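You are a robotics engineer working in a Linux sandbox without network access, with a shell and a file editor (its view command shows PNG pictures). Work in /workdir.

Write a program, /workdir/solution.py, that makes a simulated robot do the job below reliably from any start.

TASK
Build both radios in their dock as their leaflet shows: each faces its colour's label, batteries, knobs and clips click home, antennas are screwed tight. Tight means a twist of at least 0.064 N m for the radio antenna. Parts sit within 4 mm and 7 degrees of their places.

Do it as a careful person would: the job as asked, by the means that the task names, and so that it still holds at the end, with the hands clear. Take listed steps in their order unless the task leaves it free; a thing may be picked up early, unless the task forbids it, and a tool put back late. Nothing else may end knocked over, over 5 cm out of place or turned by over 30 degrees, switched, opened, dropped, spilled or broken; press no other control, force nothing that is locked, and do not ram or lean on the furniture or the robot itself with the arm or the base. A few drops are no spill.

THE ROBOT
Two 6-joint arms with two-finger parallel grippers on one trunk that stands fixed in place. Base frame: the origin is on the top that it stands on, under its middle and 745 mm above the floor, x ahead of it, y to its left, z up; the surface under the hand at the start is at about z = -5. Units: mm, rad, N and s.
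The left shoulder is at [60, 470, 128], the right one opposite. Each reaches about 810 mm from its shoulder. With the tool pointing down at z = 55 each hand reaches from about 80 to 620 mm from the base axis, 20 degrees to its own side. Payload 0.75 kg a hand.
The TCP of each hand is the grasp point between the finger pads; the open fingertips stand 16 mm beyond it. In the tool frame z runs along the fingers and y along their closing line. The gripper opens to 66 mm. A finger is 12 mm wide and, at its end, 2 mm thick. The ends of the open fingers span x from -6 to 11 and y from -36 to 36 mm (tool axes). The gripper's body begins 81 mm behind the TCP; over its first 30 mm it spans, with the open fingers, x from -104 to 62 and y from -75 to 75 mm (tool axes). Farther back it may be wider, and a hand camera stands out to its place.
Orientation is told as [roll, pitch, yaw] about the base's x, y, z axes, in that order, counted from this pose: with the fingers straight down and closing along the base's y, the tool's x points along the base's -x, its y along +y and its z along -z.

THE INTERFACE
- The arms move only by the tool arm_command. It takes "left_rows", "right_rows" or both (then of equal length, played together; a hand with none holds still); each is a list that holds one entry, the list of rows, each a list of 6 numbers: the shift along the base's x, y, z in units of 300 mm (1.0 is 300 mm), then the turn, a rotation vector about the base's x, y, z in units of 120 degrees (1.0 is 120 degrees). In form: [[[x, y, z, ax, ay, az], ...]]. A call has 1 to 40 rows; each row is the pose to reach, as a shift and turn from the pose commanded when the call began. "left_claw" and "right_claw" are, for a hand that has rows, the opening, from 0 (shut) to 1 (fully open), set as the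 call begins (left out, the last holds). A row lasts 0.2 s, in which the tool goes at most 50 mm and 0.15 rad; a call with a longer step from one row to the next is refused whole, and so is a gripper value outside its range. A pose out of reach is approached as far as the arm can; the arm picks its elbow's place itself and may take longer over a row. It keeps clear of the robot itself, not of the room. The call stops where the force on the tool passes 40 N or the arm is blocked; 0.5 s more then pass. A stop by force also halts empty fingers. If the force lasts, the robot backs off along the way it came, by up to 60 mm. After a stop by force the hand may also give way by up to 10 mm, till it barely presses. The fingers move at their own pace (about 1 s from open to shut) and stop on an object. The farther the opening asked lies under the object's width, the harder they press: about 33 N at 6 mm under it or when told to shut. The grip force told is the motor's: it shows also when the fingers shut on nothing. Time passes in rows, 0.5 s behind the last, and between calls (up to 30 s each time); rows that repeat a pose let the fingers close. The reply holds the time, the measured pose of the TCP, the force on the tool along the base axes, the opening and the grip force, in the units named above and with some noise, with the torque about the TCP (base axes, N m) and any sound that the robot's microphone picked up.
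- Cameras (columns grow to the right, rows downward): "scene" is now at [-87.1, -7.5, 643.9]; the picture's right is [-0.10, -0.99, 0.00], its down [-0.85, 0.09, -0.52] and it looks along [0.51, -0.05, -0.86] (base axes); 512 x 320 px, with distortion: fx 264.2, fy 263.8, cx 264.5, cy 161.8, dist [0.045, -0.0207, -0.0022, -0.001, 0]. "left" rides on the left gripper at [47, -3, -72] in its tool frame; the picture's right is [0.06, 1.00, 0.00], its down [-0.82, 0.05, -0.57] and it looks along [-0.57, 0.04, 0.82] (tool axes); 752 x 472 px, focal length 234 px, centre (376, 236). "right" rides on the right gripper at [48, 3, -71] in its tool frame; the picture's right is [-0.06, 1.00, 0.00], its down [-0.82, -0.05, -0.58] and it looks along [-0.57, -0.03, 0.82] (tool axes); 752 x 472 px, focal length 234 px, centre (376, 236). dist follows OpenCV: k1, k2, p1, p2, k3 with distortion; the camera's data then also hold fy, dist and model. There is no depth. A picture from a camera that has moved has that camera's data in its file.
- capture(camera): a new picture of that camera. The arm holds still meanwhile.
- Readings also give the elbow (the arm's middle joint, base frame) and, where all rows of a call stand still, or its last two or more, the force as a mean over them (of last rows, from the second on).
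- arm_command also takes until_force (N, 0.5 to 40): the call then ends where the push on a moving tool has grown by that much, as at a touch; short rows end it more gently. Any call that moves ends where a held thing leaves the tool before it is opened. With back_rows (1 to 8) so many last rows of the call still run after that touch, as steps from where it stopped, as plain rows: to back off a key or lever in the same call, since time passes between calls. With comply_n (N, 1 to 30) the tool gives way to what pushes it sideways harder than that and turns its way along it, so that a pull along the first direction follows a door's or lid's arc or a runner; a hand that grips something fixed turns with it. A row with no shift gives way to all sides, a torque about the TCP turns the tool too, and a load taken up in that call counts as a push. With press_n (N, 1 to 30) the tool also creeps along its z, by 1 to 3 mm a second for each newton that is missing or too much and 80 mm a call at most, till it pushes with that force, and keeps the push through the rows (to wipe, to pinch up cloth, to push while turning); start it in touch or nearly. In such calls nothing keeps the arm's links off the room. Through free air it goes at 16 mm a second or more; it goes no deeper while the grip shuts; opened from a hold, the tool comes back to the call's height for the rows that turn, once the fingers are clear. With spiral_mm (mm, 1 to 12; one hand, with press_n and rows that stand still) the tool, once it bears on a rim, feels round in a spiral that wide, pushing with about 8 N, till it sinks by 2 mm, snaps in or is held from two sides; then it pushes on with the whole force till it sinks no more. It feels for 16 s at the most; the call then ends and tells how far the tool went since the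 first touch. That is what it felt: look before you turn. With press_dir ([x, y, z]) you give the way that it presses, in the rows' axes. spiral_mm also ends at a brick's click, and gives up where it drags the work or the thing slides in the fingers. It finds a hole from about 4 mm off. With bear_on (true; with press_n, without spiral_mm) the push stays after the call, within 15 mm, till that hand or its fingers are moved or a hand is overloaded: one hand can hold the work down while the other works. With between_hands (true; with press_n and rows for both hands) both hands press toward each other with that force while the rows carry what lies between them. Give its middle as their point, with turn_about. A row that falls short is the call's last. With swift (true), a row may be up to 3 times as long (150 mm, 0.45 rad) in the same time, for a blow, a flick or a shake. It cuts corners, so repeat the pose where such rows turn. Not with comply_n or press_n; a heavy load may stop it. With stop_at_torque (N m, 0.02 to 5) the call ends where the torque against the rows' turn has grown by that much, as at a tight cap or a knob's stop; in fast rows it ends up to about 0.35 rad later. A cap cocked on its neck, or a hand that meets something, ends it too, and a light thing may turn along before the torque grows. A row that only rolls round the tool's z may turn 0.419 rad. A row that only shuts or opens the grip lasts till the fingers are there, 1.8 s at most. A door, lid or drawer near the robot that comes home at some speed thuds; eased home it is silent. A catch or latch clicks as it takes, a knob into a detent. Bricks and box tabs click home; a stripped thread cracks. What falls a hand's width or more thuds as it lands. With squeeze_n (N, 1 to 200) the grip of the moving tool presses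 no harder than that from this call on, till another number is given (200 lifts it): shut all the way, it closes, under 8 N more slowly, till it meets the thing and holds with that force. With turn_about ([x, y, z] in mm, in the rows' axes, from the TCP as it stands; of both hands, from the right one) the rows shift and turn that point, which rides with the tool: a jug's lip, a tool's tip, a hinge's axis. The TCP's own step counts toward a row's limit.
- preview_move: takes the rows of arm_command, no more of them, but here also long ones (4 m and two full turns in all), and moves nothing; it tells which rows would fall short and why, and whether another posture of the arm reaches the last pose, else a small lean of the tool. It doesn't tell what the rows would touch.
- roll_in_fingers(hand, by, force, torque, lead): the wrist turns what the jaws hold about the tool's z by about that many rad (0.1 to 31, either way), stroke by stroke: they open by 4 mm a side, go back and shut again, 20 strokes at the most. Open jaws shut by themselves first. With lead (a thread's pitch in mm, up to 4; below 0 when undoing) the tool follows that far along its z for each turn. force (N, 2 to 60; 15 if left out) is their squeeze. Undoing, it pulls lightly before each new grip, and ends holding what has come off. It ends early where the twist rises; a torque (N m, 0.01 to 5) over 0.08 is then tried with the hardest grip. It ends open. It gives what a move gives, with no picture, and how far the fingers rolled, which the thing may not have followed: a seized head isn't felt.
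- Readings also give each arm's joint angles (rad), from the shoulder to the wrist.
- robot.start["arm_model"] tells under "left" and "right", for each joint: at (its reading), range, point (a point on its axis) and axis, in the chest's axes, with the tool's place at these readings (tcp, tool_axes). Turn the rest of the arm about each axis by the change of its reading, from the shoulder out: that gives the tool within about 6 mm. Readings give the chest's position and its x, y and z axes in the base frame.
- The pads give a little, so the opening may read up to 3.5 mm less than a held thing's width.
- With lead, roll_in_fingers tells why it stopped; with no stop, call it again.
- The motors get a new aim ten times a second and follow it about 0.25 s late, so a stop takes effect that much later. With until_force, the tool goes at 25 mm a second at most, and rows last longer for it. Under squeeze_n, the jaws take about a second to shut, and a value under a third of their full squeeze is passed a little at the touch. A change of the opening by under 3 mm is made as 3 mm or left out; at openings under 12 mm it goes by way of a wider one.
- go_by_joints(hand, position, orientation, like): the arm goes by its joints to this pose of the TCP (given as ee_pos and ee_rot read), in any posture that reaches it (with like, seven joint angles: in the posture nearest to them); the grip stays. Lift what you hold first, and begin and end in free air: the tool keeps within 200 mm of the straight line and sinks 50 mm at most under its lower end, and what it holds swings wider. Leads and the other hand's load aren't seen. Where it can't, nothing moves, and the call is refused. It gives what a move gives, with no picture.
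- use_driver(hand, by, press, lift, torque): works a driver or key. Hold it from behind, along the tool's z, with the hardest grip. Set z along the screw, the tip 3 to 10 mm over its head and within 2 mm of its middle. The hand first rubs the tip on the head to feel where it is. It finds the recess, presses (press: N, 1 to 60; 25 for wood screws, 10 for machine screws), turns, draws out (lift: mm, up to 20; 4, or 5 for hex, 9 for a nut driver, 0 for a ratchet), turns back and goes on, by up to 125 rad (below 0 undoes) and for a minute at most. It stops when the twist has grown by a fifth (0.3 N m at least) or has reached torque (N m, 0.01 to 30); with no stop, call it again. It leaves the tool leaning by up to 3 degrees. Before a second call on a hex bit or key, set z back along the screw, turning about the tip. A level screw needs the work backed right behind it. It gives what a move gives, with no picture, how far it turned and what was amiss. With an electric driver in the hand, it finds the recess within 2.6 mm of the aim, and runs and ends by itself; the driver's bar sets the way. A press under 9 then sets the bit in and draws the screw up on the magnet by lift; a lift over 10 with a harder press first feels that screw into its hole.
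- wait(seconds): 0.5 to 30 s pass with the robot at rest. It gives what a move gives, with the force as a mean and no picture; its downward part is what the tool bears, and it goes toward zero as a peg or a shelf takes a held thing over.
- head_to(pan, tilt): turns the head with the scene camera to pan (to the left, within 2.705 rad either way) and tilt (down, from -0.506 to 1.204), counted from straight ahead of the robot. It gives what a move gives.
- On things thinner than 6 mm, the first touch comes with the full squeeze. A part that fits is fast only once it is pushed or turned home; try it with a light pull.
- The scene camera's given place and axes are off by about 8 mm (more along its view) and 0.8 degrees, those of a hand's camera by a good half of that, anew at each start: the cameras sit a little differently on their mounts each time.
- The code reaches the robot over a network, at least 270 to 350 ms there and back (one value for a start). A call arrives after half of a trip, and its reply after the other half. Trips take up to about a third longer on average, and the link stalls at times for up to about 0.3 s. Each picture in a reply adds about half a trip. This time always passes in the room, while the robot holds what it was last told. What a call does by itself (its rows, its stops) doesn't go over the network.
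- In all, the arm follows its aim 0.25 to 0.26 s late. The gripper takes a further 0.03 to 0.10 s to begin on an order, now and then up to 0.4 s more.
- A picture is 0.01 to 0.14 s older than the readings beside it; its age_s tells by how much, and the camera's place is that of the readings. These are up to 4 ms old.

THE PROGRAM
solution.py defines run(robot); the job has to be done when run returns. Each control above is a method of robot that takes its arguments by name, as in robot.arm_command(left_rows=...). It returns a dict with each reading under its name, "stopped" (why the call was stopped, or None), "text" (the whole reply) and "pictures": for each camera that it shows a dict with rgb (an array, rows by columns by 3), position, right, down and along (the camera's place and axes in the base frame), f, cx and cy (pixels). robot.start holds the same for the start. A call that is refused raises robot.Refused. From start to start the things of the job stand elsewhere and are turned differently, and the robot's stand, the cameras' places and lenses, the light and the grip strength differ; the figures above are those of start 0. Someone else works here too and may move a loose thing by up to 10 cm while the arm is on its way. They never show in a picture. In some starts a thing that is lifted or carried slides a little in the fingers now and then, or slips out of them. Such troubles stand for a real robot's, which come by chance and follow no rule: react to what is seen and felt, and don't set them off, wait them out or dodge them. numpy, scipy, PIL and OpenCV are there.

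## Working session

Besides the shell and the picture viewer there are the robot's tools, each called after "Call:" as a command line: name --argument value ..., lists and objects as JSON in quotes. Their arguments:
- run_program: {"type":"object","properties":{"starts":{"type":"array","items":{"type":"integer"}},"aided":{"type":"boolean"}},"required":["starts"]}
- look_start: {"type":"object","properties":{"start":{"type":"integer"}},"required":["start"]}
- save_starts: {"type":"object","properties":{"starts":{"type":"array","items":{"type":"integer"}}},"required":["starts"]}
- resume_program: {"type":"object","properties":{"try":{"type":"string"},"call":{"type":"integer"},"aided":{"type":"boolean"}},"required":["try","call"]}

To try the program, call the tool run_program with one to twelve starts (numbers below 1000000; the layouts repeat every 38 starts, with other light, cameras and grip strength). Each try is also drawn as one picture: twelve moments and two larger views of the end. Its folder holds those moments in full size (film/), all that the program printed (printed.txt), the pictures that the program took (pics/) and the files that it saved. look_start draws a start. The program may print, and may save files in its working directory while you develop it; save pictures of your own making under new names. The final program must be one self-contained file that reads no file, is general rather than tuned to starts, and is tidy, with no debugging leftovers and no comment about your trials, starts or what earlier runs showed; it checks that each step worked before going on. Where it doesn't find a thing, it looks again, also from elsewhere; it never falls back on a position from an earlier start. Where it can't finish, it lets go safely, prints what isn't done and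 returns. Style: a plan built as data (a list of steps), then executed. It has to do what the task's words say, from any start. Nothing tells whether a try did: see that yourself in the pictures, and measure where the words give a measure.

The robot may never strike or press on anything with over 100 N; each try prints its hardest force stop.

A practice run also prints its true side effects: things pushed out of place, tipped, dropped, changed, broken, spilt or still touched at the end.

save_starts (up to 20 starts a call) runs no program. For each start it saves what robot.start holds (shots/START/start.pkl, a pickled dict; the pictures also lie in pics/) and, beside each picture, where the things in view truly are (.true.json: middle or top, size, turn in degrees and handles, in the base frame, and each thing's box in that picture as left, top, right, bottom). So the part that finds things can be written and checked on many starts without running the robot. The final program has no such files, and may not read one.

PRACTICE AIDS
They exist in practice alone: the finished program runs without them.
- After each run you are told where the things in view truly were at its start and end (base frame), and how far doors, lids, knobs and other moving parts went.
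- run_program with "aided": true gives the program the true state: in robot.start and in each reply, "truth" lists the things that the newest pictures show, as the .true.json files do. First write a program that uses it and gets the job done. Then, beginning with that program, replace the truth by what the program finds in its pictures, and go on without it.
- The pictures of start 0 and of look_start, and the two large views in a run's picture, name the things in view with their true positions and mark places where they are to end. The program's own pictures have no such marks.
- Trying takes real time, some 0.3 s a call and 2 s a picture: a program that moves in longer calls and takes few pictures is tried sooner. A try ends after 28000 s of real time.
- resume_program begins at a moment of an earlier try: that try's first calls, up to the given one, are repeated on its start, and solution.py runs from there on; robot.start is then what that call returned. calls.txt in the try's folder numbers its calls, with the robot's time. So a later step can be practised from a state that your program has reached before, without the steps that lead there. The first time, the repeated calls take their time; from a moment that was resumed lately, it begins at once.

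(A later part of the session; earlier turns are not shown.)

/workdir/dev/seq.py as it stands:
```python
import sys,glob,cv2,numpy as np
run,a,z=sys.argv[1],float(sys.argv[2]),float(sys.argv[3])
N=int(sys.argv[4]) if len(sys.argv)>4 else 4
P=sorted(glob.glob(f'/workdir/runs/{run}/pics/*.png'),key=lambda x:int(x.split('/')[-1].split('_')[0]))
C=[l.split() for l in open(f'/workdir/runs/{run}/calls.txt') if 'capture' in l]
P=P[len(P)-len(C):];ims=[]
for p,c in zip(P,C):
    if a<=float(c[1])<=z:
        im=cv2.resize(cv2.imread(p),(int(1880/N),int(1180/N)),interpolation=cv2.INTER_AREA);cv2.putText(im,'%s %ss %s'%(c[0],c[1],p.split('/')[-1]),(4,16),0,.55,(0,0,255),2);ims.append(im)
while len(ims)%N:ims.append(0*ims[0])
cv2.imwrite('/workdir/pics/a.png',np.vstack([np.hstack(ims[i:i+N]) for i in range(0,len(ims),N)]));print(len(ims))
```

View /workdir/pics/a.png

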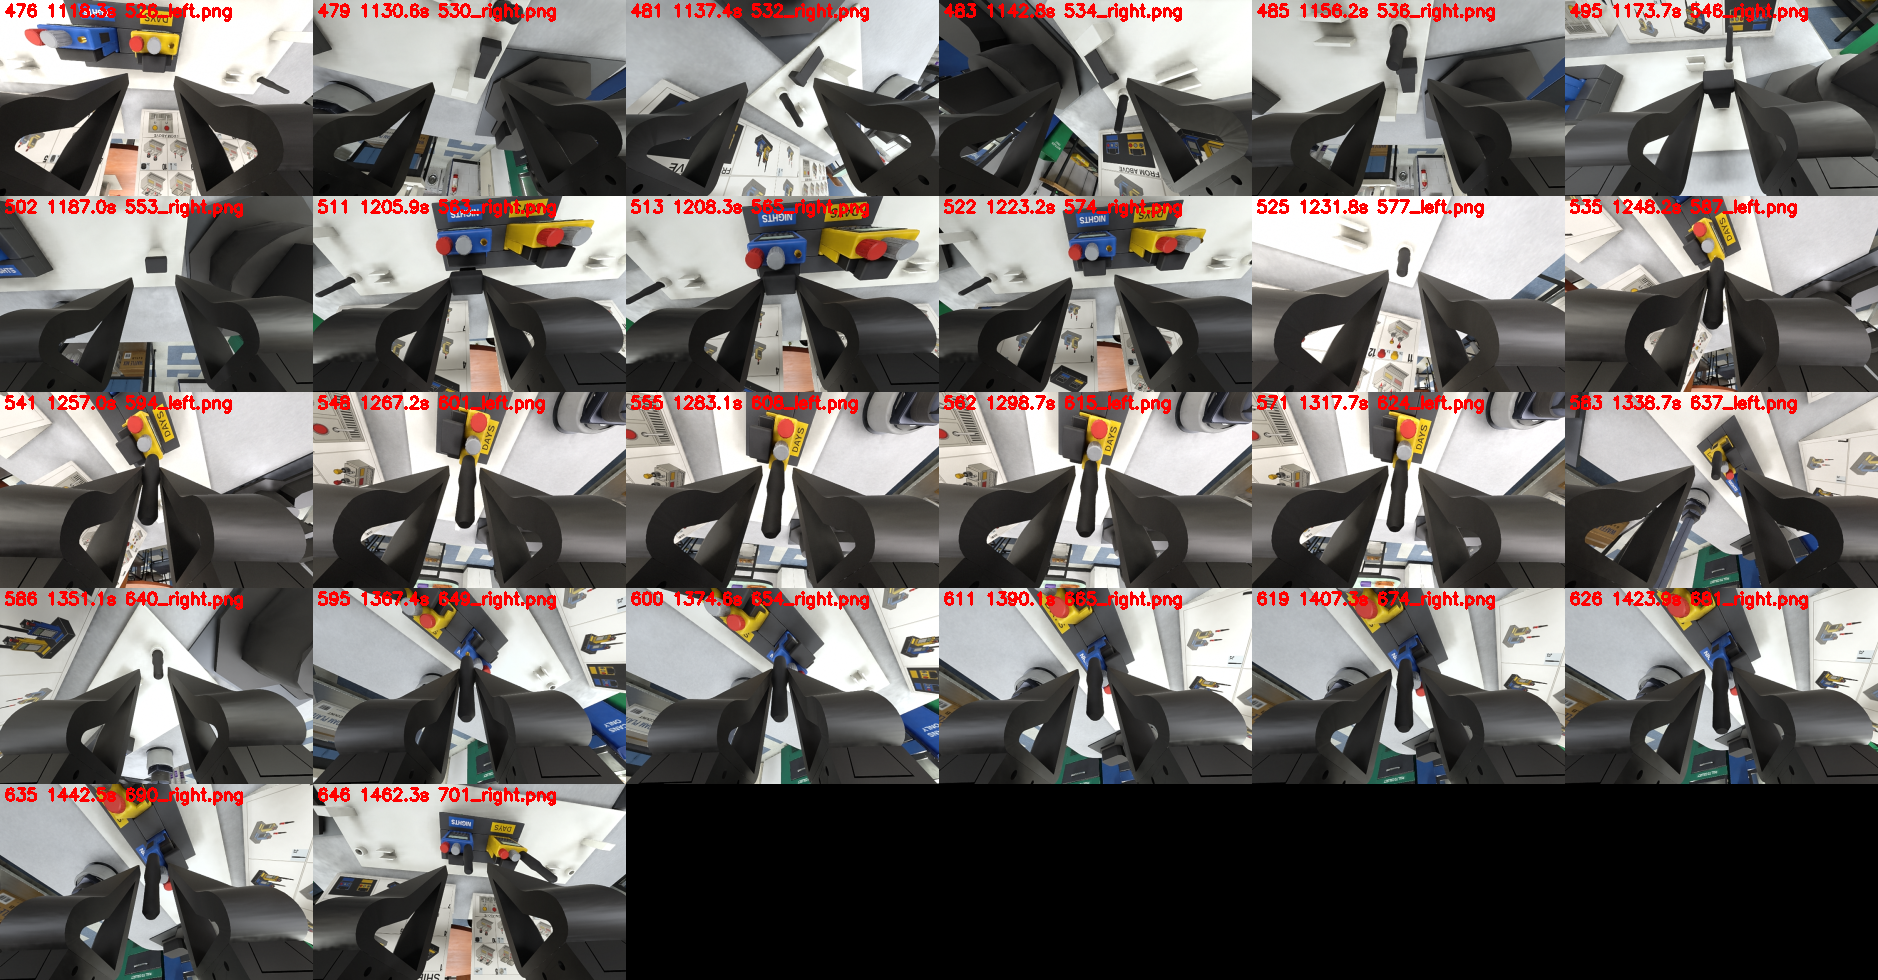

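```bash
cd /workdir && python - <<'EOF'
import cv2,numpy as np
ims=[cv2.resize(cv2.imread(f'runs/055_start5729/pics/{n}.png')[0:240,a:a+380],None,fx=2,fy=2,interpolation=cv2.INTER_CUBIC) for n,a in (('526_left',50),('563_right',250))]
cv2.imwrite('pics/a.png',(255*(np.hstack(ims)/255.)**.7).astype(np.uint8))
EOF
```

```text
(no output)
```

View /workdir/pics/a.png

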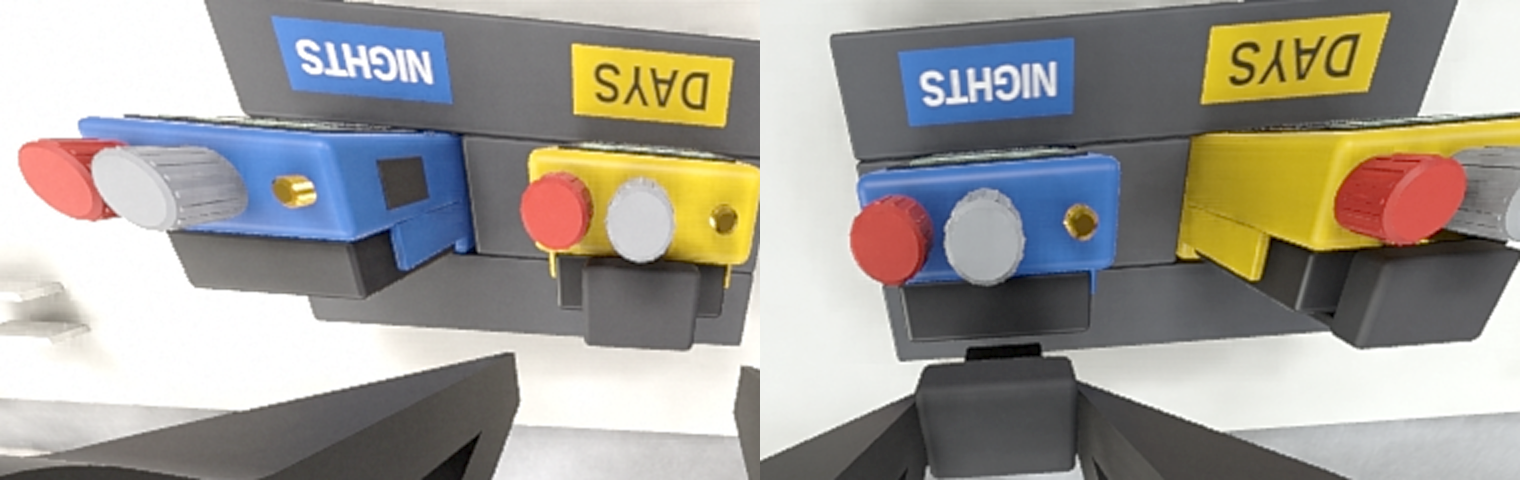

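Call:
run_program --starts '[5736,5737,5738,5739,5740,5741,5742,5743]'

```text
start 5736: the program ran to its end; ended at 3526 s after 1078 calls; force stops 0; side effects: none; picture: runs/056_start5736/film.png
truly, at the start (base frame, mm): yellow radio body middle [213.0, 212.0, 61.0], turned -37.0 degrees; blue radio body middle [109.0, -173.0, 61.0], turned -125.0 degrees; battery pack middle [252.0, 292.0, 10.0], turned -147.0 degrees; grey channel knob middle [174.0, 123.0, 9.0], turned 26.0 degrees; red volume knob middle [352.0, 72.0, 11.0], turned 132.0 degrees; belt clip middle [289.0, 194.0, 6.0], turned -8.0 degrees; radio antenna middle [373.0, 337.0, 45.0], turned -101.0 degrees; battery pack middle [273.0, -210.0, 10.0], turned -119.0 degrees; grey channel knob middle [95.0, -321.0, 9.0], turned 12.0 degrees; red volume knob middle [346.0, -58.0, 11.0], turned -102.0 degrees; belt clip middle [148.0, -357.0, 6.0], turned -106.0 degrees; radio antenna middle [247.0, -341.0, 45.0], turned -101.0 degrees; radio leaflet middle [484.0, -300.0, 125.0], turned -101.0 degrees; sauce pump leaflet middle [590.0, 174.0, 125.0], turned -101.0 degrees
truly, at the end (base frame, mm): yellow radio body middle [250.0, 60.0, 81.0], turned -101.0 degrees; blue radio body middle [231.0, -39.0, 81.0], turned -101.0 degrees; battery pack middle [261.0, 58.0, 87.0], turned -100.0 degrees; grey channel knob middle [241.0, 61.0, 143.0], turned -150.0 degrees; red volume knob middle [238.0, 42.0, 141.0], turned 57.0 degrees; belt clip middle [263.0, 58.0, 106.0], turned -100.0 degrees; radio antenna middle [373.0, 337.0, 45.0], turned -101.0 degrees; battery pack middle [241.0, -41.0, 87.0], turned -101.0 degrees; grey channel knob middle [222.0, -38.0, 143.0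], turned 15.0 degrees; red volume knob middle [219.0, -56.0, 141.0], turned 3.0 degrees; belt clip middle [148.0, -363.0, 6.0], turned -171.0 degrees; radio antenna middle [247.0, -341.0, 45.0], turned -101.0 degrees; radio leaflet middle [484.0, -300.0, 125.0], turned -101.0 degrees
Setback: the part is not in the fingers.
Setback: no clip was found.
Setback: no clip was found.
Setback: no clip was found.
Stopped: no clip was found. Not done: clip (blue radio), antenna (yellow radio), antenna (blue radio).

start 5737: the program ran to its end; ended at 1584 s after 670 calls; force stops 0; side effects: none; picture: runs/056_start5737/film.png
truly, at the start (base frame, mm): yellow radio body middle [110.0, 69.0, 66.0], turned -133.0 degrees; blue radio body middle [83.0, -57.0, 66.0], turned -86.0 degrees; battery pack middle [173.0, 260.0, 15.0], turned -158.0 degrees; grey channel knob middle [220.0, 253.0, 14.0], turned 95.0 degrees; red volume knob middle [368.0, 201.0, 15.0], turned -78.0 degrees; belt clip middle [318.0, 230.0, 20.0], turned 74.0 degrees; radio antenna middle [349.0, 328.0, 49.0], turned -103.0 degrees; battery pack middle [174.0, -196.0, 15.0], turned -4.0 degrees; grey channel knob middle [353.0, 43.0, 9.0], turned -18.0 degrees; red volume knob middle [167.0, -243.0, 15.0], turned 128.0 degrees; belt clip middle [233.0, -354.0, 10.0], turned 162.0 degrees; radio antenna middle [191.0, -344.0, 49.0], turned -103.0 degrees; twin radio dock middle [202.0, 8.0, 28.0], turned -103.0 degrees; white parts board middle [211.0, 5.0, 33.0], turned -103.0 degrees; radio leaflet middle [422.0, -269.0, 129.0], turned -101.0 degrees; sauce pump leaflet middle [558.0, 155.0, 129.0], turned -103.0 degrees
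truly, at the end (base frame, mm): yellow radio body middle [213.0, 56.0, 86.0], turned -105.0 degrees; blue radio body middle [191.0, -40.0, 86.0], turned -103.0 degrees; battery pack middle [223.0, 54.0, 92.0], turned -105.0 degrees; grey channel knob middle [204.0, 58.0, 148.0], turned -109.0 degrees; red volume knob middle [199.0, 40.0, 145.0], turned -126.0 degrees; belt clip middle [226.0, 53.0, 110.0], turned -105.0 degrees; radio antenna middle [209.0, 77.0, 179.0], turned 59.0 degrees; battery pack middle [201.0, -43.0, 92.0], turned -103.0 degrees; grey channel knob middle [182.0, -39.0, 148.0], turned 152.0 degrees; red volume knob middle [178.0, -57.0, 145.0], turned 8.0 degrees; belt clip middle [204.0, -43.0, 110.0], turned -104.0 degrees; radio antenna middle [186.0, -20.0, 179.0], turned -12.0 degrees; radio leaflet middle [422.0, -269.0, 129.0], turned -101.0 degrees
An antenna is tight at 0.129 N m.
An antenna is tight at 0.147 N m.
Both radios are built.

start 5738: the program ran to its end; ended at 1961 s after 819 calls; force stops 0; side effects: none; picture: runs/056_start5738/film.png
truly, at the start (base frame, mm): yellow radio body middle [509.0, 18.0, 30.0], turned -131.0 degrees; blue radio body middle [236.0, -388.0, 22.0], turned 40.0 degrees; battery pack middle [382.0, 341.0, 15.0], turned -39.0 degrees; grey channel knob middle [355.0, 296.0, 14.0], turned -119.0 degrees; red volume knob middle [395.0, 406.0, 16.0], turned -73.0 degrees; belt clip middle [443.0, 135.0, 5.0], turned 90.0 degrees; radio antenna middle [431.0, 381.0, 50.0], turned -97.0 degrees; battery pack middle [303.0, -319.0, 15.0], turned 174.0 degrees; grey channel knob middle [144.0, 16.0, 5.0], turned 150.0 degrees; red volume knob middle [409.0, -229.0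, 16.0], turned -160.0 degrees; belt clip middle [269.0, -213.0, 11.0], turned 86.0 degrees; radio antenna middle [347.0, -304.0, 50.0], turned -97.0 degrees; twin radio dock middle [320.0, 47.0, 28.0], turned -97.0 degrees; white parts board middle [330.0, 46.0, 33.0], turned -97.0 degrees; radio leaflet middle [593.0, -239.0, 130.0], turned -96.0 degrees; sauce pump leaflet middle [659.0, 232.0, 130.0], turned -97.0 degrees
truly, at the end (base frame, mm): yellow radio body middle [326.0, 97.0, 86.0], turned -99.0 degrees; blue radio body middle [314.0, -2.0, 86.0], turned -99.0 degrees; battery pack middle [336.0, 95.0, 92.0], turned -99.0 degrees; grey channel knob middle [317.0, 97.0, 149.0], turned 107.0 degrees; red volume knob middle [314.0, 79.0, 146.0], turned -135.0 degrees; belt clip middle [339.0, 95.0, 111.0], turned -98.0 degrees; radio antenna middle [320.0, 117.0, 180.0], turned -112.0 degrees; battery pack middle [325.0, -4.0, 92.0], turned -99.0 degrees; grey channel knob middle [305.0, -2.0, 149.0], turned -120.0 degrees; red volume knob middle [302.0, -20.0, 146.0], turned 111.0 degrees; belt clip middle [327.0, -4.0, 111.0], turned -100.0 degrees; radio antenna middle [308.0, 18.0, 180.0], turned 66.0 degrees
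Setback: the grey knob lies the other way round.
Setback: the grey knob is not where it was.
Setback: the red knob is not where it was.
An antenna is tight at 0.133 N m.
An antenna is tight at 0.104 N m.
Both radios are built.

start 5739: the program ran to its end; ended at 1564 s after 664 calls; force stops 0; side effects: none; picture: runs/056_start5739/film.png
truly, at the start (base frame, mm): yellow radio body middle [455.0, 127.0, 13.0], turned 10.0 degrees; blue radio body middle [289.0, -199.0, 62.0], turned 93.0 degrees; battery pack middle [178.0, 62.0, 11.0], turned 43.0 degrees; grey channel knob middle [414.0, 394.0, 10.0], turned 7.0 degrees; red volume knob middle [361.0, -55.0, 11.0], turned -117.0 degrees; belt clip middle [262.0, 424.0, 2.0], turned 74.0 degrees; radio antenna middle [365.0, 371.0, 45.0], turned -92.0 degrees; battery pack middle [169.0, -231.0, 11.0], turned 60.0 degrees; grey channel knob middle [440.0, -191.0, 0.0], turned -179.0 degrees; red volume knob middle [384.0, -284.0, 11.0], turned 28.0 degrees; belt clip middle [168.0, -361.0, 1.0], turned 88.0 degrees; radio antenna middle [336.0, -318.0, 45.0], turned -92.0 degrees; radio leaflet middle [548.0, -243.0, 125.0], turned -85.0 degrees; sauce pump leaflet middle [608.0, 241.0, 125.0], turned -92.0 degrees
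truly, at the end (base frame, mm): yellow radio body middle [283.0, 80.0, 82.0], turned -95.0 degrees; blue radio body middle [277.0, -20.0, 82.0], turned -93.0 degrees; battery pack middle [294.0, 79.0, 88.0], turned -94.0 degrees; grey channel knob middle [274.0, 80.0, 144.0], turned -90.0 degrees; red volume knob middle [272.0, 61.0, 141.0], turned -163.0 degrees; belt clip middle [296.0, 79.0, 106.0], turned -94.0 degrees; radio antenna middle [275.0, 100.0, 175.0], turned 57.0 degrees; battery pack middle [287.0, -21.0, 88.0], turned -93.0 degrees; grey channel knob middle [268.0, -21.0, 144.0], turned -99.0 degrees; red volume knob middle [267.0, -40.0, 141.0], turned -138.0 degrees; belt clip middle [290.0, -21.0, 106.0], turned -93.0 degrees; radio antenna middle [269.0, -1.0, 175.0], turned 72.0 degrees; radio leaflet middle [548.0, -243.0, 125.0], turned -85.0 degrees
Setback: the right arm was stopped in row 12 (right hand): the held thing left the tool; the commanded pose is now the measured one.
Setback: the clip is not where it was.
An antenna is tight at 0.158 N m.
An antenna is tight at 0.134 N m.
Both radios are built.

start 5740: the program ran to its end; ended at 1599 s after 707 calls; force stops 0; side effects: none; picture: runs/056_start5740/film.png
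truly, at the start (base frame, mm): yellow radio body middle [289.0, 203.0, 60.0], turned -27.0 degrees; blue radio body middle [155.0, -353.0, 60.0], turned 8.0 degrees; battery pack middle [215.0, 166.0, 9.0], turned 59.0 degrees; grey channel knob middle [345.0, 349.0, 8.0], turned 141.0 degrees; red volume knob middle [191.0, 296.0, 0.0], turned 44.0 degrees; belt clip middle [315.0, 276.0, 5.0], turned 90.0 degrees; radio antenna middle [382.0, 318.0, 44.0], turned -95.0 degrees; battery pack middle [240.0, -175.0, 9.0], turned -31.0 degrees; grey channel knob middle [196.0, -29.0, 8.0], turned -127.0 degrees; red volume knob middle [373.0, -319.0, 10.0], turned -33.0 degrees; belt clip middle [404.0, -183.0, 3.0], turned 159.0 degrees; radio antenna middle [322.0, -370.0, 44.0], turned -95.0 degrees; radio leaflet middle [558.0, -287.0, 124.0], turned -93.0 degrees; sauce pump leaflet middle [614.0, 177.0, 124.0], turned -95.0 degrees; twin radio dock middle [282.0, -20.0, 22.0], turned -95.0 degrees; white parts board middle [292.0, -21.0, 27.0], turned -95.0 degrees
truly, at the end (base frame, mm): yellow radio body middle [286.0, 30.0, 80.0], turned -97.0 degrees; blue radio body middle [277.0, -70.0, 80.0], turned -95.0 degrees; battery pack middle [297.0, 28.0, 86.0], turned -97.0 degrees; grey channel knob middle [277.0, 30.0, 143.0], turned 112.0 degrees; red volume knob middle [275.0, 11.0, 140.0], turned 134.0 degrees; belt clip middle [299.0, 28.0, 105.0], turned -97.0 degrees; radio antenna middle [280.0, 50.0, 174.0], turned 113.0 degrees; battery pack middle [288.0, -71.0, 86.0], turned -95.0 degrees; grey channel knob middle [268.0, -70.0, 143.0], turned 99.0 degrees; red volume knob middle [267.0, -89.0, 140.0], turned -166.0 degrees; belt clip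 middle [290.0, -71.0, 105.0], turned -95.0 degrees; radio antenna middle [270.0, -51.0, 174.0], turned -155.0 degrees; radio leaflet middle [558.0, -287.0, 124.0], turned -93.0 degrees
Setback: the left arm was stopped in row 5 (left hand): the held thing left the tool; the commanded pose is now the measured one.
Setback: the grey knob lies the other way round.
An antenna is tight at 0.151 N m.
An antenna is tight at 0.109 N m.
Both radios are built.

start 5741: the program ran to its end; ended at 1288 s after 589 calls; force stops 0; side effects: none; picture: runs/056_start5741/film.png
truly, at the start (base frame, mm): yellow radio body middle [398.0, 21.0, 65.0], turned -173.0 degrees; blue radio body middle [203.0, -301.0, 65.0], turned -109.0 degrees; battery pack middle [424.0, 170.0, 12.0], turned 8.0 degrees; grey channel knob middle [232.0, 468.0, 3.0], turned 50.0 degrees; red volume knob middle [213.0, 19.0, 14.0], turned -58.0 degrees; belt clip middle [312.0, 450.0, 3.0], turned 146.0 degrees; radio antenna middle [350.0, 419.0, 48.0], turned -88.0 degrees; battery pack middle [278.0, -315.0, 12.0], turned -163.0 degrees; grey channel knob middle [315.0, -253.0, 13.0], turned -163.0 degrees; red volume knob middle [284.0, -187.0, 14.0], turned -77.0 degrees; belt clip middle [356.0, -161.0, 19.0], turned -155.0 degrees; radio antenna middle [369.0, -271.0, 48.0], turned -88.0 degrees; radio leaflet middle [583.0, -147.0, 128.0], turned -85.0 degrees; sauce pump leaflet middle [597.0, 306.0, 128.0], turned -88.0 degrees; twin radio dock middle [290.0, 72.0, 27.0], turned -88.0 degrees; white parts board middle [300.0, 73.0, 32.0], turned -88.0 degrees
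truly, at the end (base frame, mm): yellow radio body middle [288.0, 122.0, 85.0], turned -90.0 degrees; blue radio body middle [290.0, 23.0, 85.0], turned -88.0 degrees; battery pack middle [298.0, 122.0, 91.0], turned -90.0 degrees; grey channel knob middle [279.0, 121.0, 147.0], turned -111.0 degrees; red volume knob middle [279.0, 103.0, 145.0], turned 63.0 degrees; belt clip middle [301.0, 122.0, 109.0], turned -89.0 degrees; radio antenna middle [279.0, 141.0, 179.0], turned -120.0 degrees; battery pack middle [300.0, 23.0, 91.0], turned -88.0 degrees; grey channel knob middle [281.0, 22.0, 147.0], turned -135.0 degrees; red volume knob middle [281.0, 3.0, 145.0], turned -94.0 degrees; belt clip middle [303.0, 23.0, 109.0], turned -89.0 degrees; radio antenna middle [280.0, 42.0, 179.0], turned -58.0 degrees; sauce pump leaflet middle [597.0, 306.0, 128.0], turned -88.0 degrees
An antenna is tight at 0.116 N m.
An antenna is tight at 0.130 N m.
Both radios are built.

start 5742: the program ran to its end; ended at 1322 s after 580 calls; force stops 0; side effects: none; picture: runs/056_start5742/film.png
truly, at the start (base frame, mm): yellow radio body middle [248.0, 362.0, 61.0], turned -161.0 degrees; blue radio body middle [158.0, -188.0, 61.0], turned 90.0 degrees; battery pack middle [259.0, 235.0, 10.0], turned 98.0 degrees; grey channel knob middle [331.0, 248.0, 9.0], turned 162.0 degrees; red volume knob middle [430.0, 290.0, 11.0], turned -135.0 degrees; belt clip middle [212.0, 297.0, 0.0], turned -86.0 degrees; radio antenna middle [388.0, 328.0, 45.0], turned -96.0 degrees; battery pack middle [162.0, -353.0, 10.0], turned -139.0 degrees; grey channel knob middle [151.0, -40.0, -1.0], turned -176.0 degrees; red volume knob middle [233.0, -132.0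, 11.0], turned -122.0 degrees; belt clip middle [345.0, -221.0, 6.0], turned 112.0 degrees; radio antenna middle [320.0, -359.0, 45.0], turned -96.0 degrees; radio leaflet middle [534.0, -320.0, 125.0], turned -104.0 degrees; sauce pump leaflet middle [619.0, 184.0, 125.0], turned -96.0 degrees
truly, at the end (base frame, mm): yellow radio body middle [289.0, 42.0, 81.0], turned -98.0 degrees; blue radio body middle [279.0, -58.0, 81.0], turned -98.0 degrees; battery pack middle [300.0, 40.0, 87.0], turned -97.0 degrees; grey channel knob middle [280.0, 42.0, 143.0], turned 53.0 degrees; red volume knob middle [278.0, 24.0, 141.0], turned 24.0 degrees; belt clip middle [302.0, 40.0, 106.0], turned -97.0 degrees; radio antenna middle [283.0, 62.0, 175.0], turned -22.0 degrees; battery pack middle [290.0, -60.0, 87.0], turned -98.0 degrees; grey channel knob middle [270.0, -58.0, 143.0], turned 128.0 degrees; red volume knob middle [268.0, -76.0, 141.0], turned -92.0 degrees; belt clip middle [292.0, -60.0, 106.0], turned -98.0 degrees; radio antenna middle [273.0, -38.0, 175.0], turned 112.0 degrees; radio leaflet middle [534.0, -320.0, 125.0], turned -104.0 degrees
Setback: the battery is not where it was.
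An antenna is tight at 0.151 N m.
An antenna is tight at 0.181 N m.
Both radios are built.

start 5743: the program ran to its end; ended at 1503 s after 693 calls; force stops 0; side effects: none; picture: runs/056_start5743/film.png
truly, at the start (base frame, mm): yellow radio body middle [437.0, 197.0, 69.0], turned -18.0 degrees; blue radio body middle [361.0, -205.0, 69.0], turned 43.0 degrees; battery pack middle [400.0, -39.0, 18.0], turned -42.0 degrees; grey channel knob middle [431.0, 271.0, 17.0], turned 45.0 degrees; red volume knob middle [190.0, 152.0, 7.0], turned -94.0 degrees; belt clip middle [416.0, 80.0, 13.0], turned 33.0 degrees; radio antenna middle [404.0, 329.0, 52.0], turned -97.0 degrees; battery pack middle [347.0, -315.0, 49.0], turned 40.0 degrees; grey channel knob middle [156.0, -344.0, 17.0], turned -26.0 degrees; red volume knob middle [385.0, 9.0, 18.0], turned -61.0 degrees; belt clip middle [270.0, -362.0, 13.0], turned 111.0 degrees; radio antenna middle [321.0, -356.0, 52.0], turned -97.0 degrees; twin radio dock middle [293.0, -5.0, 31.0], turned -97.0 degrees; white parts board middle [303.0, -6.0, 36.0], turned -97.0 degrees; sauce pump leaflet middle [632.0, 181.0, 132.0], turned -97.0 degrees; radio leaflet middle [549.0, -313.0, 132.0], turned -93.0 degrees
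truly, at the end (base frame, mm): yellow radio body middle [298.0, 44.0, 89.0], turned -97.0 degrees; blue radio body middle [287.0, -55.0, 89.0], turned -97.0 degrees; battery pack middle [309.0, 43.0, 95.0], turned -97.0 degrees; grey channel knob middle [289.0, 44.0, 151.0], turned -120.0 degrees; red volume knob middle [287.0, 26.0, 149.0], turned -52.0 degrees; belt clip middle [311.0, 43.0, 113.0], turned -97.0 degrees; radio antenna middle [292.0, 64.0, 183.0], turned 102.0 degrees; battery pack middle [297.0, -56.0, 95.0], turned -97.0 degrees; grey channel knob middle [277.0, -55.0, 151.0], turned 32.0 degrees; red volume knob middle [275.0, -73.0, 149.0], turned -165.0 degrees; belt clip middle [300.0, -57.0, 113.0], turned -97.0 degrees; radio antenna middle [280.0, -35.0, 183.0], turned -156.0 degrees; radio leaflet middle [549.0, -313.0, 132.0], turned -93.0 degrees
Setback: the grey knob missed its seat.
An antenna is tight at 0.154 N m.
An antenna is tight at 0.175 N m.
Both radios are built.
```

```bash
cd /workdir && cmp solution.py dev/final_055.py.txt && echo same && grep capture runs/056_start5736/calls.txt | awk '$2>950{printf "%s:%d ", $1,$2}'; python dev/seq.py 056_start5736 1020 1330 6
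```

```text
same
428:954 430:962 433:977 436:993 446:1011 448:1016 450:1019 452:1026 454:1030 456:1034 458:1039 460:1046 462:1051 464:1055 466:1058 468:1091 470:1096 472:1101 474:1109 476:1113 479:1125 482:1168 484:1173 486:1180 488:1187 490:1194 492:1201 494:1206 496:1209 499:1218 502:1230 504:1238 506:1245 508:1252 510:1257 512:1264 514:1271 517:1281 519:1285 521:1290 523:1296 525:1299 527:1304 529:1313 531:1317 534:1329 536:1336 539:1345 541:1351 544:1363 546:1367 548:1372 550:1379 552:1386 554:1392 556:1400 558:1407 561:1421 563:1427 566:1438 569:1449 571:1454 573:1460 575:1494 577:1499 579:1508 581:1514 583:1522 586:1533 589:1576 591:1581 593:1585 595:1591 597:1595 599:1601 602:1641 604:1649 606:1655 608:1662 610:1668 612:1672 615:1708 617:1713 619:1718 621:1723 624:1737 626:1742 628:1779 630:1784 633:1796 635:1799 637:1806 639:1812 641:1816 643:1821 645:1827 647:1831 649:1834 652:1845 655:1858 657:1861 659:1868 661:1872 663:1878 665:1882 668:1895 670:1900 673:1911 675:1916 677:1920 679:1926 682:1942 684:1946 686:1951 688:1959 690:1964 692:1969 694:1972 696:1979 699:1989 701:1995 703:1999 705:2006 707:2015 710:2031 713:2042 715:2051 718:2066 720:2070 722:2078 724:2083 726:2088 728:2093 731:2104 733:2110 735:2118 737:2126 740:2139 742:2143 744:2147 747:2162 749:2168 751:2174 753:2182 755:2188 757:2192 759:2197 761:2209 763:2215 766:2229 769:2242 771:2249 773:2254 775:2290 777:2297 779:2306 781:2312 783:2318 785:2323 788:2363 790:2367 792:2372 794:2379 796:2383 798:2386 801:2426 803:2433 805:2438 807:2446 809:2453 811:2458 814:2497 816:2502 819:2514 822:2526 824:2534 826:2538 828:2572 830:2578 832:2581 834:2587 837:2598 839:2604 841:2612 843:2618 845:2624 847:2633 850:2650 852:2654 855:2666 857:2672 859:2676 861:2681 864:2693 866:2702 869:2715 871:2719 873:2726 876:2738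 878:2747 880:2753 883:2766 885:2770 887:2774 889:2782 891:2787 894:2802 896:2810 898:2813 902:2829 904:2834 906:2839 908:2846 910:2851 912:2861 914:2868 916:2871 919:2882 921:2887 923:2891 925:2895 927:2901 929:2904 931:2911 933:2918 935:2925 937:2931 940:2942 942:2946 944:2955 946:2962 948:2967 951:2982 954:2993 956:3000 958:3007 960:3013 962:3019 964:3025 966:3029 968:3037 970:3041 972:3045 974:3079 976:3082 978:3090 980:3094 982:3098 984:3101 987:3142 989:3151 991:3157 993:3166 995:3170 997:3174 1000:3210 1002:3219 1004:3226 1006:3230 1008:3237 1011:3250 1014:3293 1017:3305 1019:3312 1021:3315 1023:3321 1025:3325 1027:3359 1030:3370 1032:3375 1034:3382 1036:3387 1038:3391 1040:3399 1043:3412 1045:3420 1047:3424 1050:3436 1052:3441 1055:3453 1057:3458 1059:3466 1061:3471 1063:3475 1065:3479 1067:3485 1069:3489 1071:3496 1073:3504 1075:3509 1077:3518 42
```

View /workdir/pics/a.png

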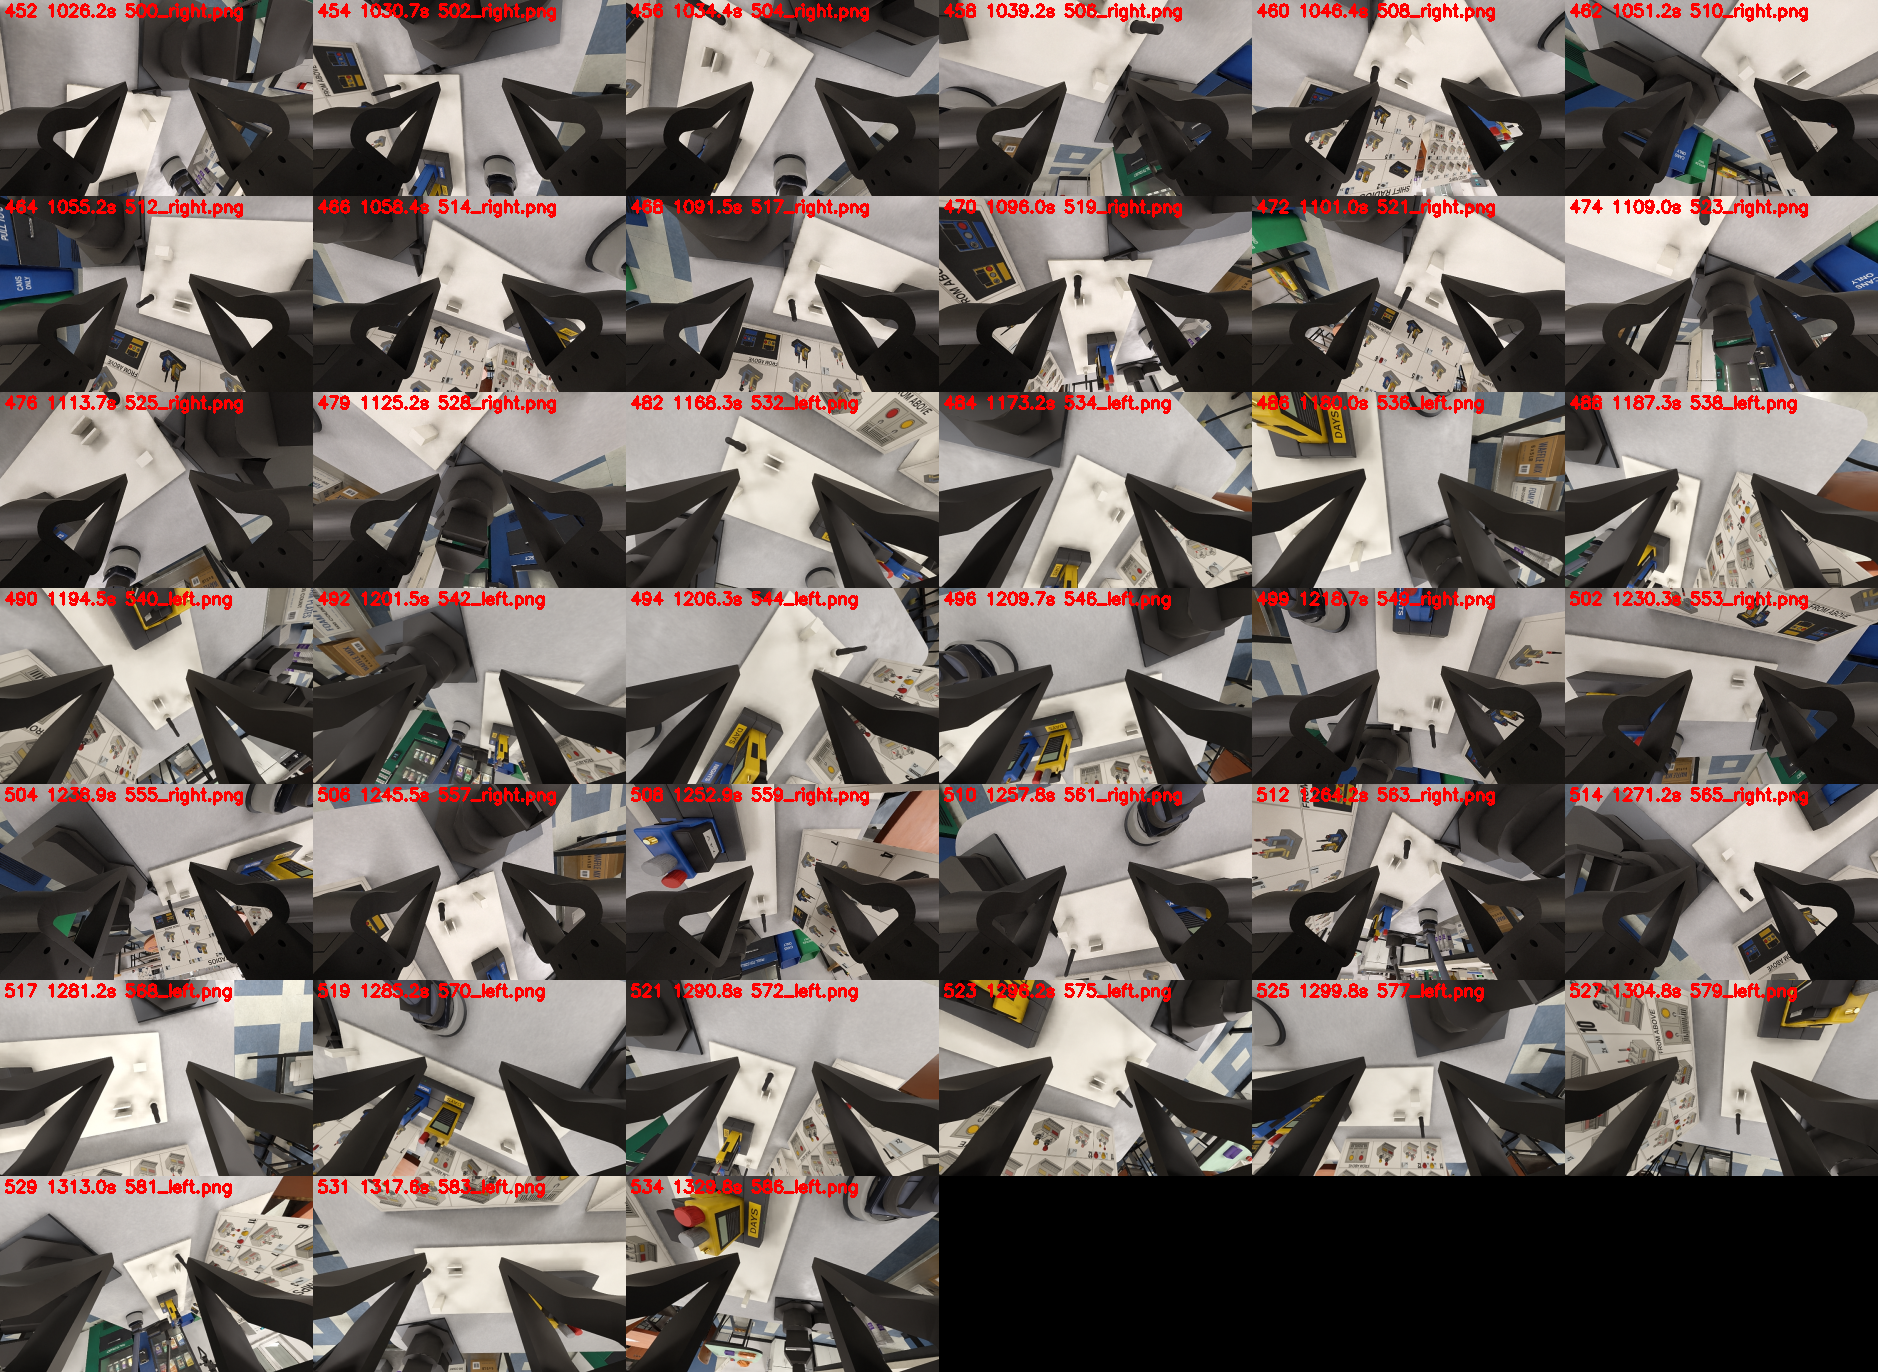

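```bash
cd /workdir && awk '$2>930 && $2<1022' runs/056_start5736/calls.txt | awk '{printf "%s:%s%s ", $1,$2,($4=="capture"?"C":"")}'; ls runs/056_start5736/pics | grep png | awk -F_ '$1>465 && $1<500' | tr '\n' ' '; python - <<'EOF'
import cv2,numpy as np,glob
P=[p for p in sorted(glob.glob('runs/056_start5736/pics/*_right.png')) if 470<int(p.split('/')[-1].split('_')[0])<497][-5:]+[f'runs/056_start5736/pics/{n}_right.png' for n in (512,521,525)]
ims=[]
for p in P:
    im=cv2.resize(cv2.imread(p)[0:260,190:590],None,fx=1.18,fy=1.18,interpolation=cv2.INTER_CUBIC);im=(255*(im/255.)**.6).astype(np.uint8);cv2.putText(im,p[-13:],(4,295),0,.6,(0,0,255),2);ims.append(im)
cv2.imwrite('pics/a.png',np.vstack([np.hstack(ims[:4]),np.hstack(ims[4:8])]))
EOF
```

```text
415:932.1 416:932.5C 417:934.0 418:935.9 419:937.3 420:939.1 421:941.0 422:942.4 423:943.8 424:946.1 425:946.4C 426:951.1 427:954.6 428:954.9C 429:962.6 430:962.9C 431:972.0 432:976.6 433:977.0C 434:991.8 435:993.5 436:993.8C 437:995.9 438:997.7 439:998.9 440:1000.4 441:1001.8 442:1003.2 443:1004.7 444:1006.9 445:1011.0 446:1011.3C 447:1016.0 448:1016.4C 449:1019.5 450:1019.8C 471_left.png 474_right.png 477_right.png 480_right.png 483_right.png 493_right.png 496_right.png 498_right.png 
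```

View /workdir/pics/a.png

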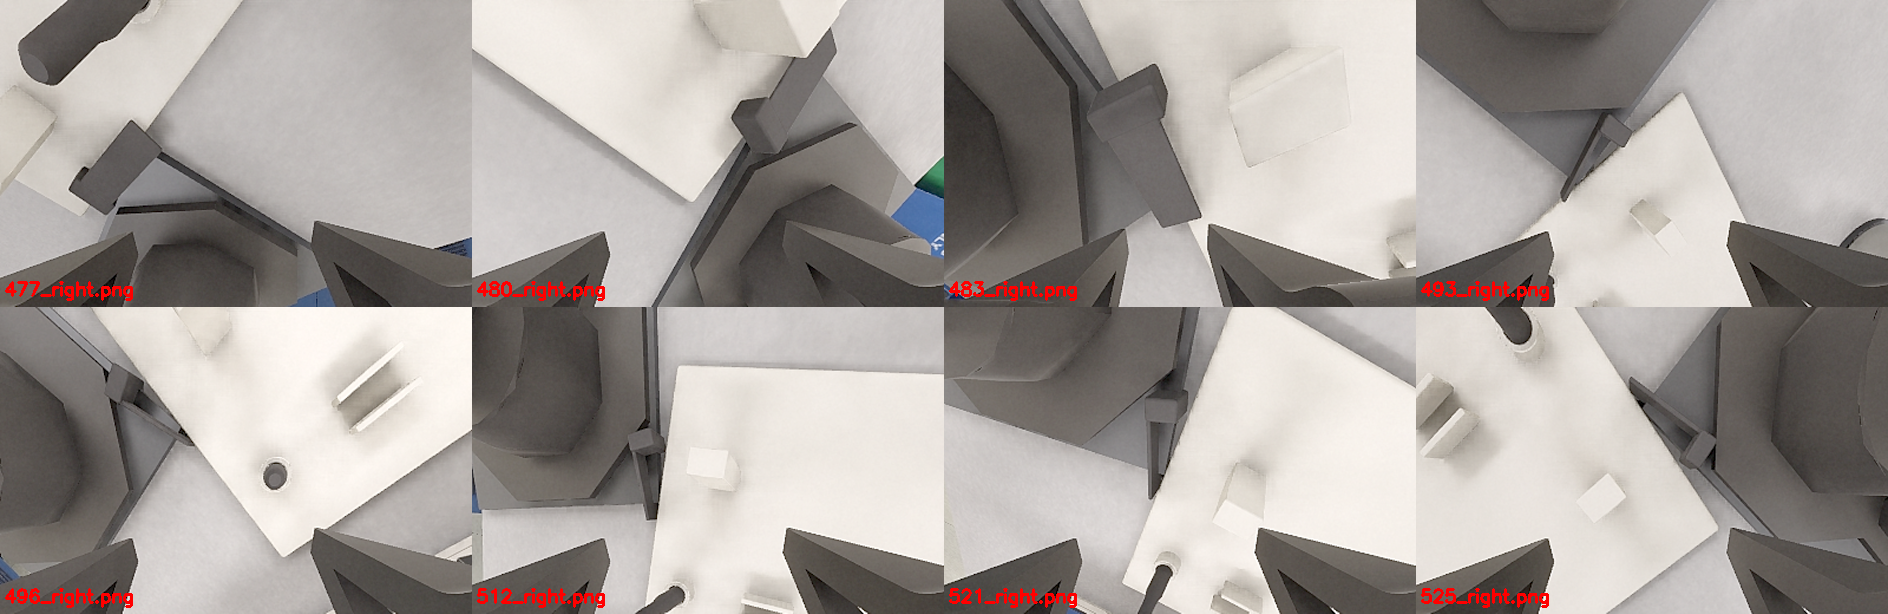

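Call:
save_starts --starts '[5736]'

```text
shots/5736: start.pkl, pics/000_scene.true.json, pics/000_right.true.json, pics/000_left.true.json
```

```bash
cd /workdir && cmp solution.py dev/final_055.py.txt && echo same; sed -n 10,165p src/f_finding.py; grep -n -A3 "^ARM_BASE" src/*.py
```

```text
same
def ink_masks(view):
    """Which pixels show each ink, judged against the colour of the bright ground."""
    red, green, blue = np.moveaxis(cv2.GaussianBlur(view.rgb, (0, 0), .6) / view.white, 2, 0)
    yellowish = (green > .62 * red) & (green < 1.05 * red)
    masks = {YELLOW: yellowish & (np.minimum(red, green * 1.15) - blue > .1 + .25 * red),
             BLUE: (blue - red > .09 + .3 * blue) & (blue > 1.12 * green),
             RED: (red - np.maximum(green, blue) > .07 + .3 * red) & (green - blue < .17 * red)}
    masks[DARK] = (np.maximum(np.maximum(red, green), blue) < .5) & ~(masks[YELLOW] | masks[BLUE] | masks[RED])
    return masks


def evidence(view, ink, known):
    """A picture that is 1 where the ink shows apart from the known things, 0 where it can't be told, else below 0."""
    masks = ink_masks(view)
    shown = masks[ink] & (view.blind == 0)
    unknown = view.blind | view.cover([thing for thing in known if thing.shape not in (BOARD.shape, LEAFLET)], 2)
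    if ink == DARK:
        unknown |= view.cover([thing for thing in known if thing.shape is LEAFLET], 2) & shown
        unknown |= view.cover([thing for thing in known if thing.shape in (TRUNK, ARM_BASE)], 7)
        shown &= unknown == 0
    elif ink != RED:
        unknown |= masks[DARK] & (cv2.dilate(shown.astype(np.uint8), np.ones((25, 25), np.uint8)) > 0)
    holes, _ = ndimage.label(~shown & (unknown == 0))
    small = np.bincount(holes.ravel()) < 2500
    unknown |= small[holes]
    shown |= small[holes] & ndimage.binary_fill_holes(shown)
    away = cv2.distanceTransform(((unknown == 0) & ~shown).astype(np.uint8), cv2.DIST_L2, 3)
    return shown - np.minimum(away, 6) / 3


def ground_under(points):
    """The height of the dock's pockets, its top, the board or the table under these points."""
    x, y = np.abs(points[..., 0]), points[..., 1]
    levels = [(np.abs(x - 50) < 31) & (np.abs(y) < 23), (x < 98) & (np.abs(y) < 53), (x < 380) & (np.abs(y - 10) < 120)]
    return np.select(levels, [POCKET_Z, DOCK_TOP, 0], TABLE_Z)


def resting(shape, turns, spots):
    """The poses in which the shape, so turned, rests with its middle over these spots."""
    frames = pose((spots - turns @ shape.middle) * (1, 1, 0), turns)
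    points = carry(frames, shape.points)
    return pose(Z * (ground_under(points) - points[..., 2]).max(-1, keepdims=True)) @ frames


def lattice(low, high, spacing):
    return np.stack(np.meshgrid(*[np.arange(a, b, spacing, np.float32) for a, b in zip(low, high)], indexing="ij"), -1)


def agreement(clues, points):
    """How well the views agree (1 at best) that these points lie in the ink; a clue is a view and its evidence."""
    votes = np.zeros((2,) + points.shape[:-1], np.float32)
    for view, image in clues:
        vote = sample(image, view.project(points), True, 0)
        weight = np.minimum(1, (330 / length(points - view.eye)) ** 3)
        votes += weight * vote, weight * (vote != 0)
    return votes[0] / (votes[1] + .5)


def inked_patches(clues, area):
    """Groups of points of the ground, 3 mm apart, above which the ink shows; the largest first."""
    points = lattice(*area, 3)
    points[..., 2] = ground_under(points)
    filled = np.max([agreement(clues, points + Z * height) for height in (7, 16, 32)], 0) > .3
    labels, _ = ndimage.label(ndimage.binary_dilation(filled))
    sizes = np.bincount(labels[filled])
    return [points[filled & (labels == k)] for k in np.argsort(-sizes)[:14] if sizes[k] > 6]


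def turns_of(kind, spacing):
    """Turns by which a part may lie, with headings so many degrees apart, and how unlikely each is."""
    if kind.round:
        tilts = [(X * 0, 0), (X * 90, 0), (X * 60, .1)] + ([] if kind in KNOBS else [(X * 105, .1), (X * 30, .1)])
    else:
        tilts = [(X * tilt, 0) for tilt in {*kind.rests, 0, 90, 180}] + [(Y * 90, 0), (Y * -90, 0)]
        tilts += [(axis * tilt, .1) for axis in (X, Y) for tilt in (-140, -110, -70, -45, -20, 20, 40, 60, 110, 140)]
    for tilt, penalty in tilts:
        circle = 1 if kind.round and tilt[0] == 0 else 180 if kind in KNOBS and tilt[0] == 90 else 360
        for heading in range(0, circle, spacing):
            yield rot(Z * heading * DEG) @ rot(tilt * DEG), penalty


def laid_flat(part):
    """Parts like this one that lie along it on the ground, in each of their rests and either way round."""
    heading = np.arctan2(part.pose[0, 2], -part.pose[1, 2])
    turns = [rot(Z * (heading + half)) @ rot(X * tilt * DEG) for tilt in part.kind.rests for half in (0, np.pi)]
    return [Part(part.kind, resting(part.shape, turn, part.middle), part.views) for turn in turns]


def rough_poses(kind, patch, clues, count):
    """Poses of a part's middle, resting on the patch, in which the part lies best within its ink."""
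    shape, found = kind.shape, []
    low, high = patch.min(0) - shape.radius * np.array([1.6, 1.6, .1]), patch.max(0) + 1.8 * shape.radius
    spacing = max(shape.radius / 20, np.prod(high - low) ** (1 / 3) / 60)
    volume = np.pad(agreement(clues, lattice(low, high, spacing)), 1, constant_values=-2)
    points = .95 * (DICE.permutation(shape.points)[:80] - shape.middle)
    for turn, penalty in turns_of(kind, 15):
        spots = DICE.choice(patch, 50)
        for scatter in (.3, .12, .04):
            spots = spots + DICE.normal(size=(50, 3)) * (1, 1, 0) * scatter * shape.radius
            placed = spots[:, None] + points @ turn.T
            placed[..., 2] += (ground_under(placed) - placed[..., 2]).max(1, keepdims=True) + 1
            cells = np.clip(((placed - low) / spacing + 1.5).astype(int), 0, np.array(volume.shape) - 1)
            merits = volume[cells[..., 0], cells[..., 1], cells[..., 2]].mean(1)
            spots = spots[merits.argmax()]
            if merits.max() < -.6:
                break
        found.append((merits.max() - penalty, turn, spots))
    found, chosen = best_first(found), []
    for merit, turn, spot in found:
        frame = resting(shape, turn, spot) @ pose(shape.middle)
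        if merit < max(-.1, found[0][0] - .6) or len(chosen) == count:
            break
        if all(length(change(frame, other)[3:]) > 32 * DEG for other in chosen):
            chosen.append(frame)
    return chosen


def sharpened(kind, middle, views, things):
    """Shifts a rough pose of a part's middle to where its outline shows best. Returns how well, and the part."""
    part = Part(kind, middle @ pose(-kind.shape.middle), views)
    marks = []
    for view in views:
        points, out, inks, weight = view.outline(part, things)
        if len(points) > 5:
            chosen = DICE.choice(len(points), 50, p=weight / weight.sum())
            marks.append((view, carry(inv(middle), points[chosen]), out[chosen], inks[chosen], weight.sum()))

    def merit(frames, blur):
        total = sum(size * view.contrast(view.project(carry(frames, points)), out, inks, blur).mean(-1)
                    for view, points, out, inks, size in marks)
        return total / sum(mark[-1] for mark in marks)

    if not marks:
        return 0, part
    if kind in KNOBS:
        grid = pose(lattice((-12, -12, 0), (13, 13, 1), 1.5).reshape(-1, 3)) @ middle
        middle = hunt(grid[merit(grid, 1.5).argmax()], doubt(1, (3, 3, 7)), merit, (1, 1), 100)
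    else:
        middle = hunt(middle, doubt(kind.shape.radius * np.array([.1, .1, .07]), 7), merit, (6, 6, 4, 4, 2, 2), 160)
    part.pose = middle @ pose(-kind.shape.middle)
    return merit(middle, 1), part


def clearness(part, views, things):
    """The contrast along the part's outline, summed over the views, and how much outline there is."""
    total = np.zeros(2)
    for view in views:
        points, out, inks, weight = view.outline(part, things)
        if len(points):
            weight = weight * view.trust(points, inks)
            total += weight @ view.contrast(view.project(points), out, inks, 1.5), weight.sum()
    return total


def off_grey(knob, views):
    """By how much the colour of a knob's upper side is not a middling grey."""
src/e_room.py:25:ARM_BASE = Shape(box((-200, 0), (-107, 107), (-150, -107), spacing=50),
src/e_room.py-26-                 box((0, 107), (-107, 107), (-129, -128), DARK, spacing=50),
src/e_room.py-27-                 *[box(x, y, (-150, -126), DARK, spacing=50)
src/e_room.py-28-                   for x, y in (((104, 110), (-110, 110)), ((0, 110), (104, 110)), ((0, 110), (-110, -104)))],
```

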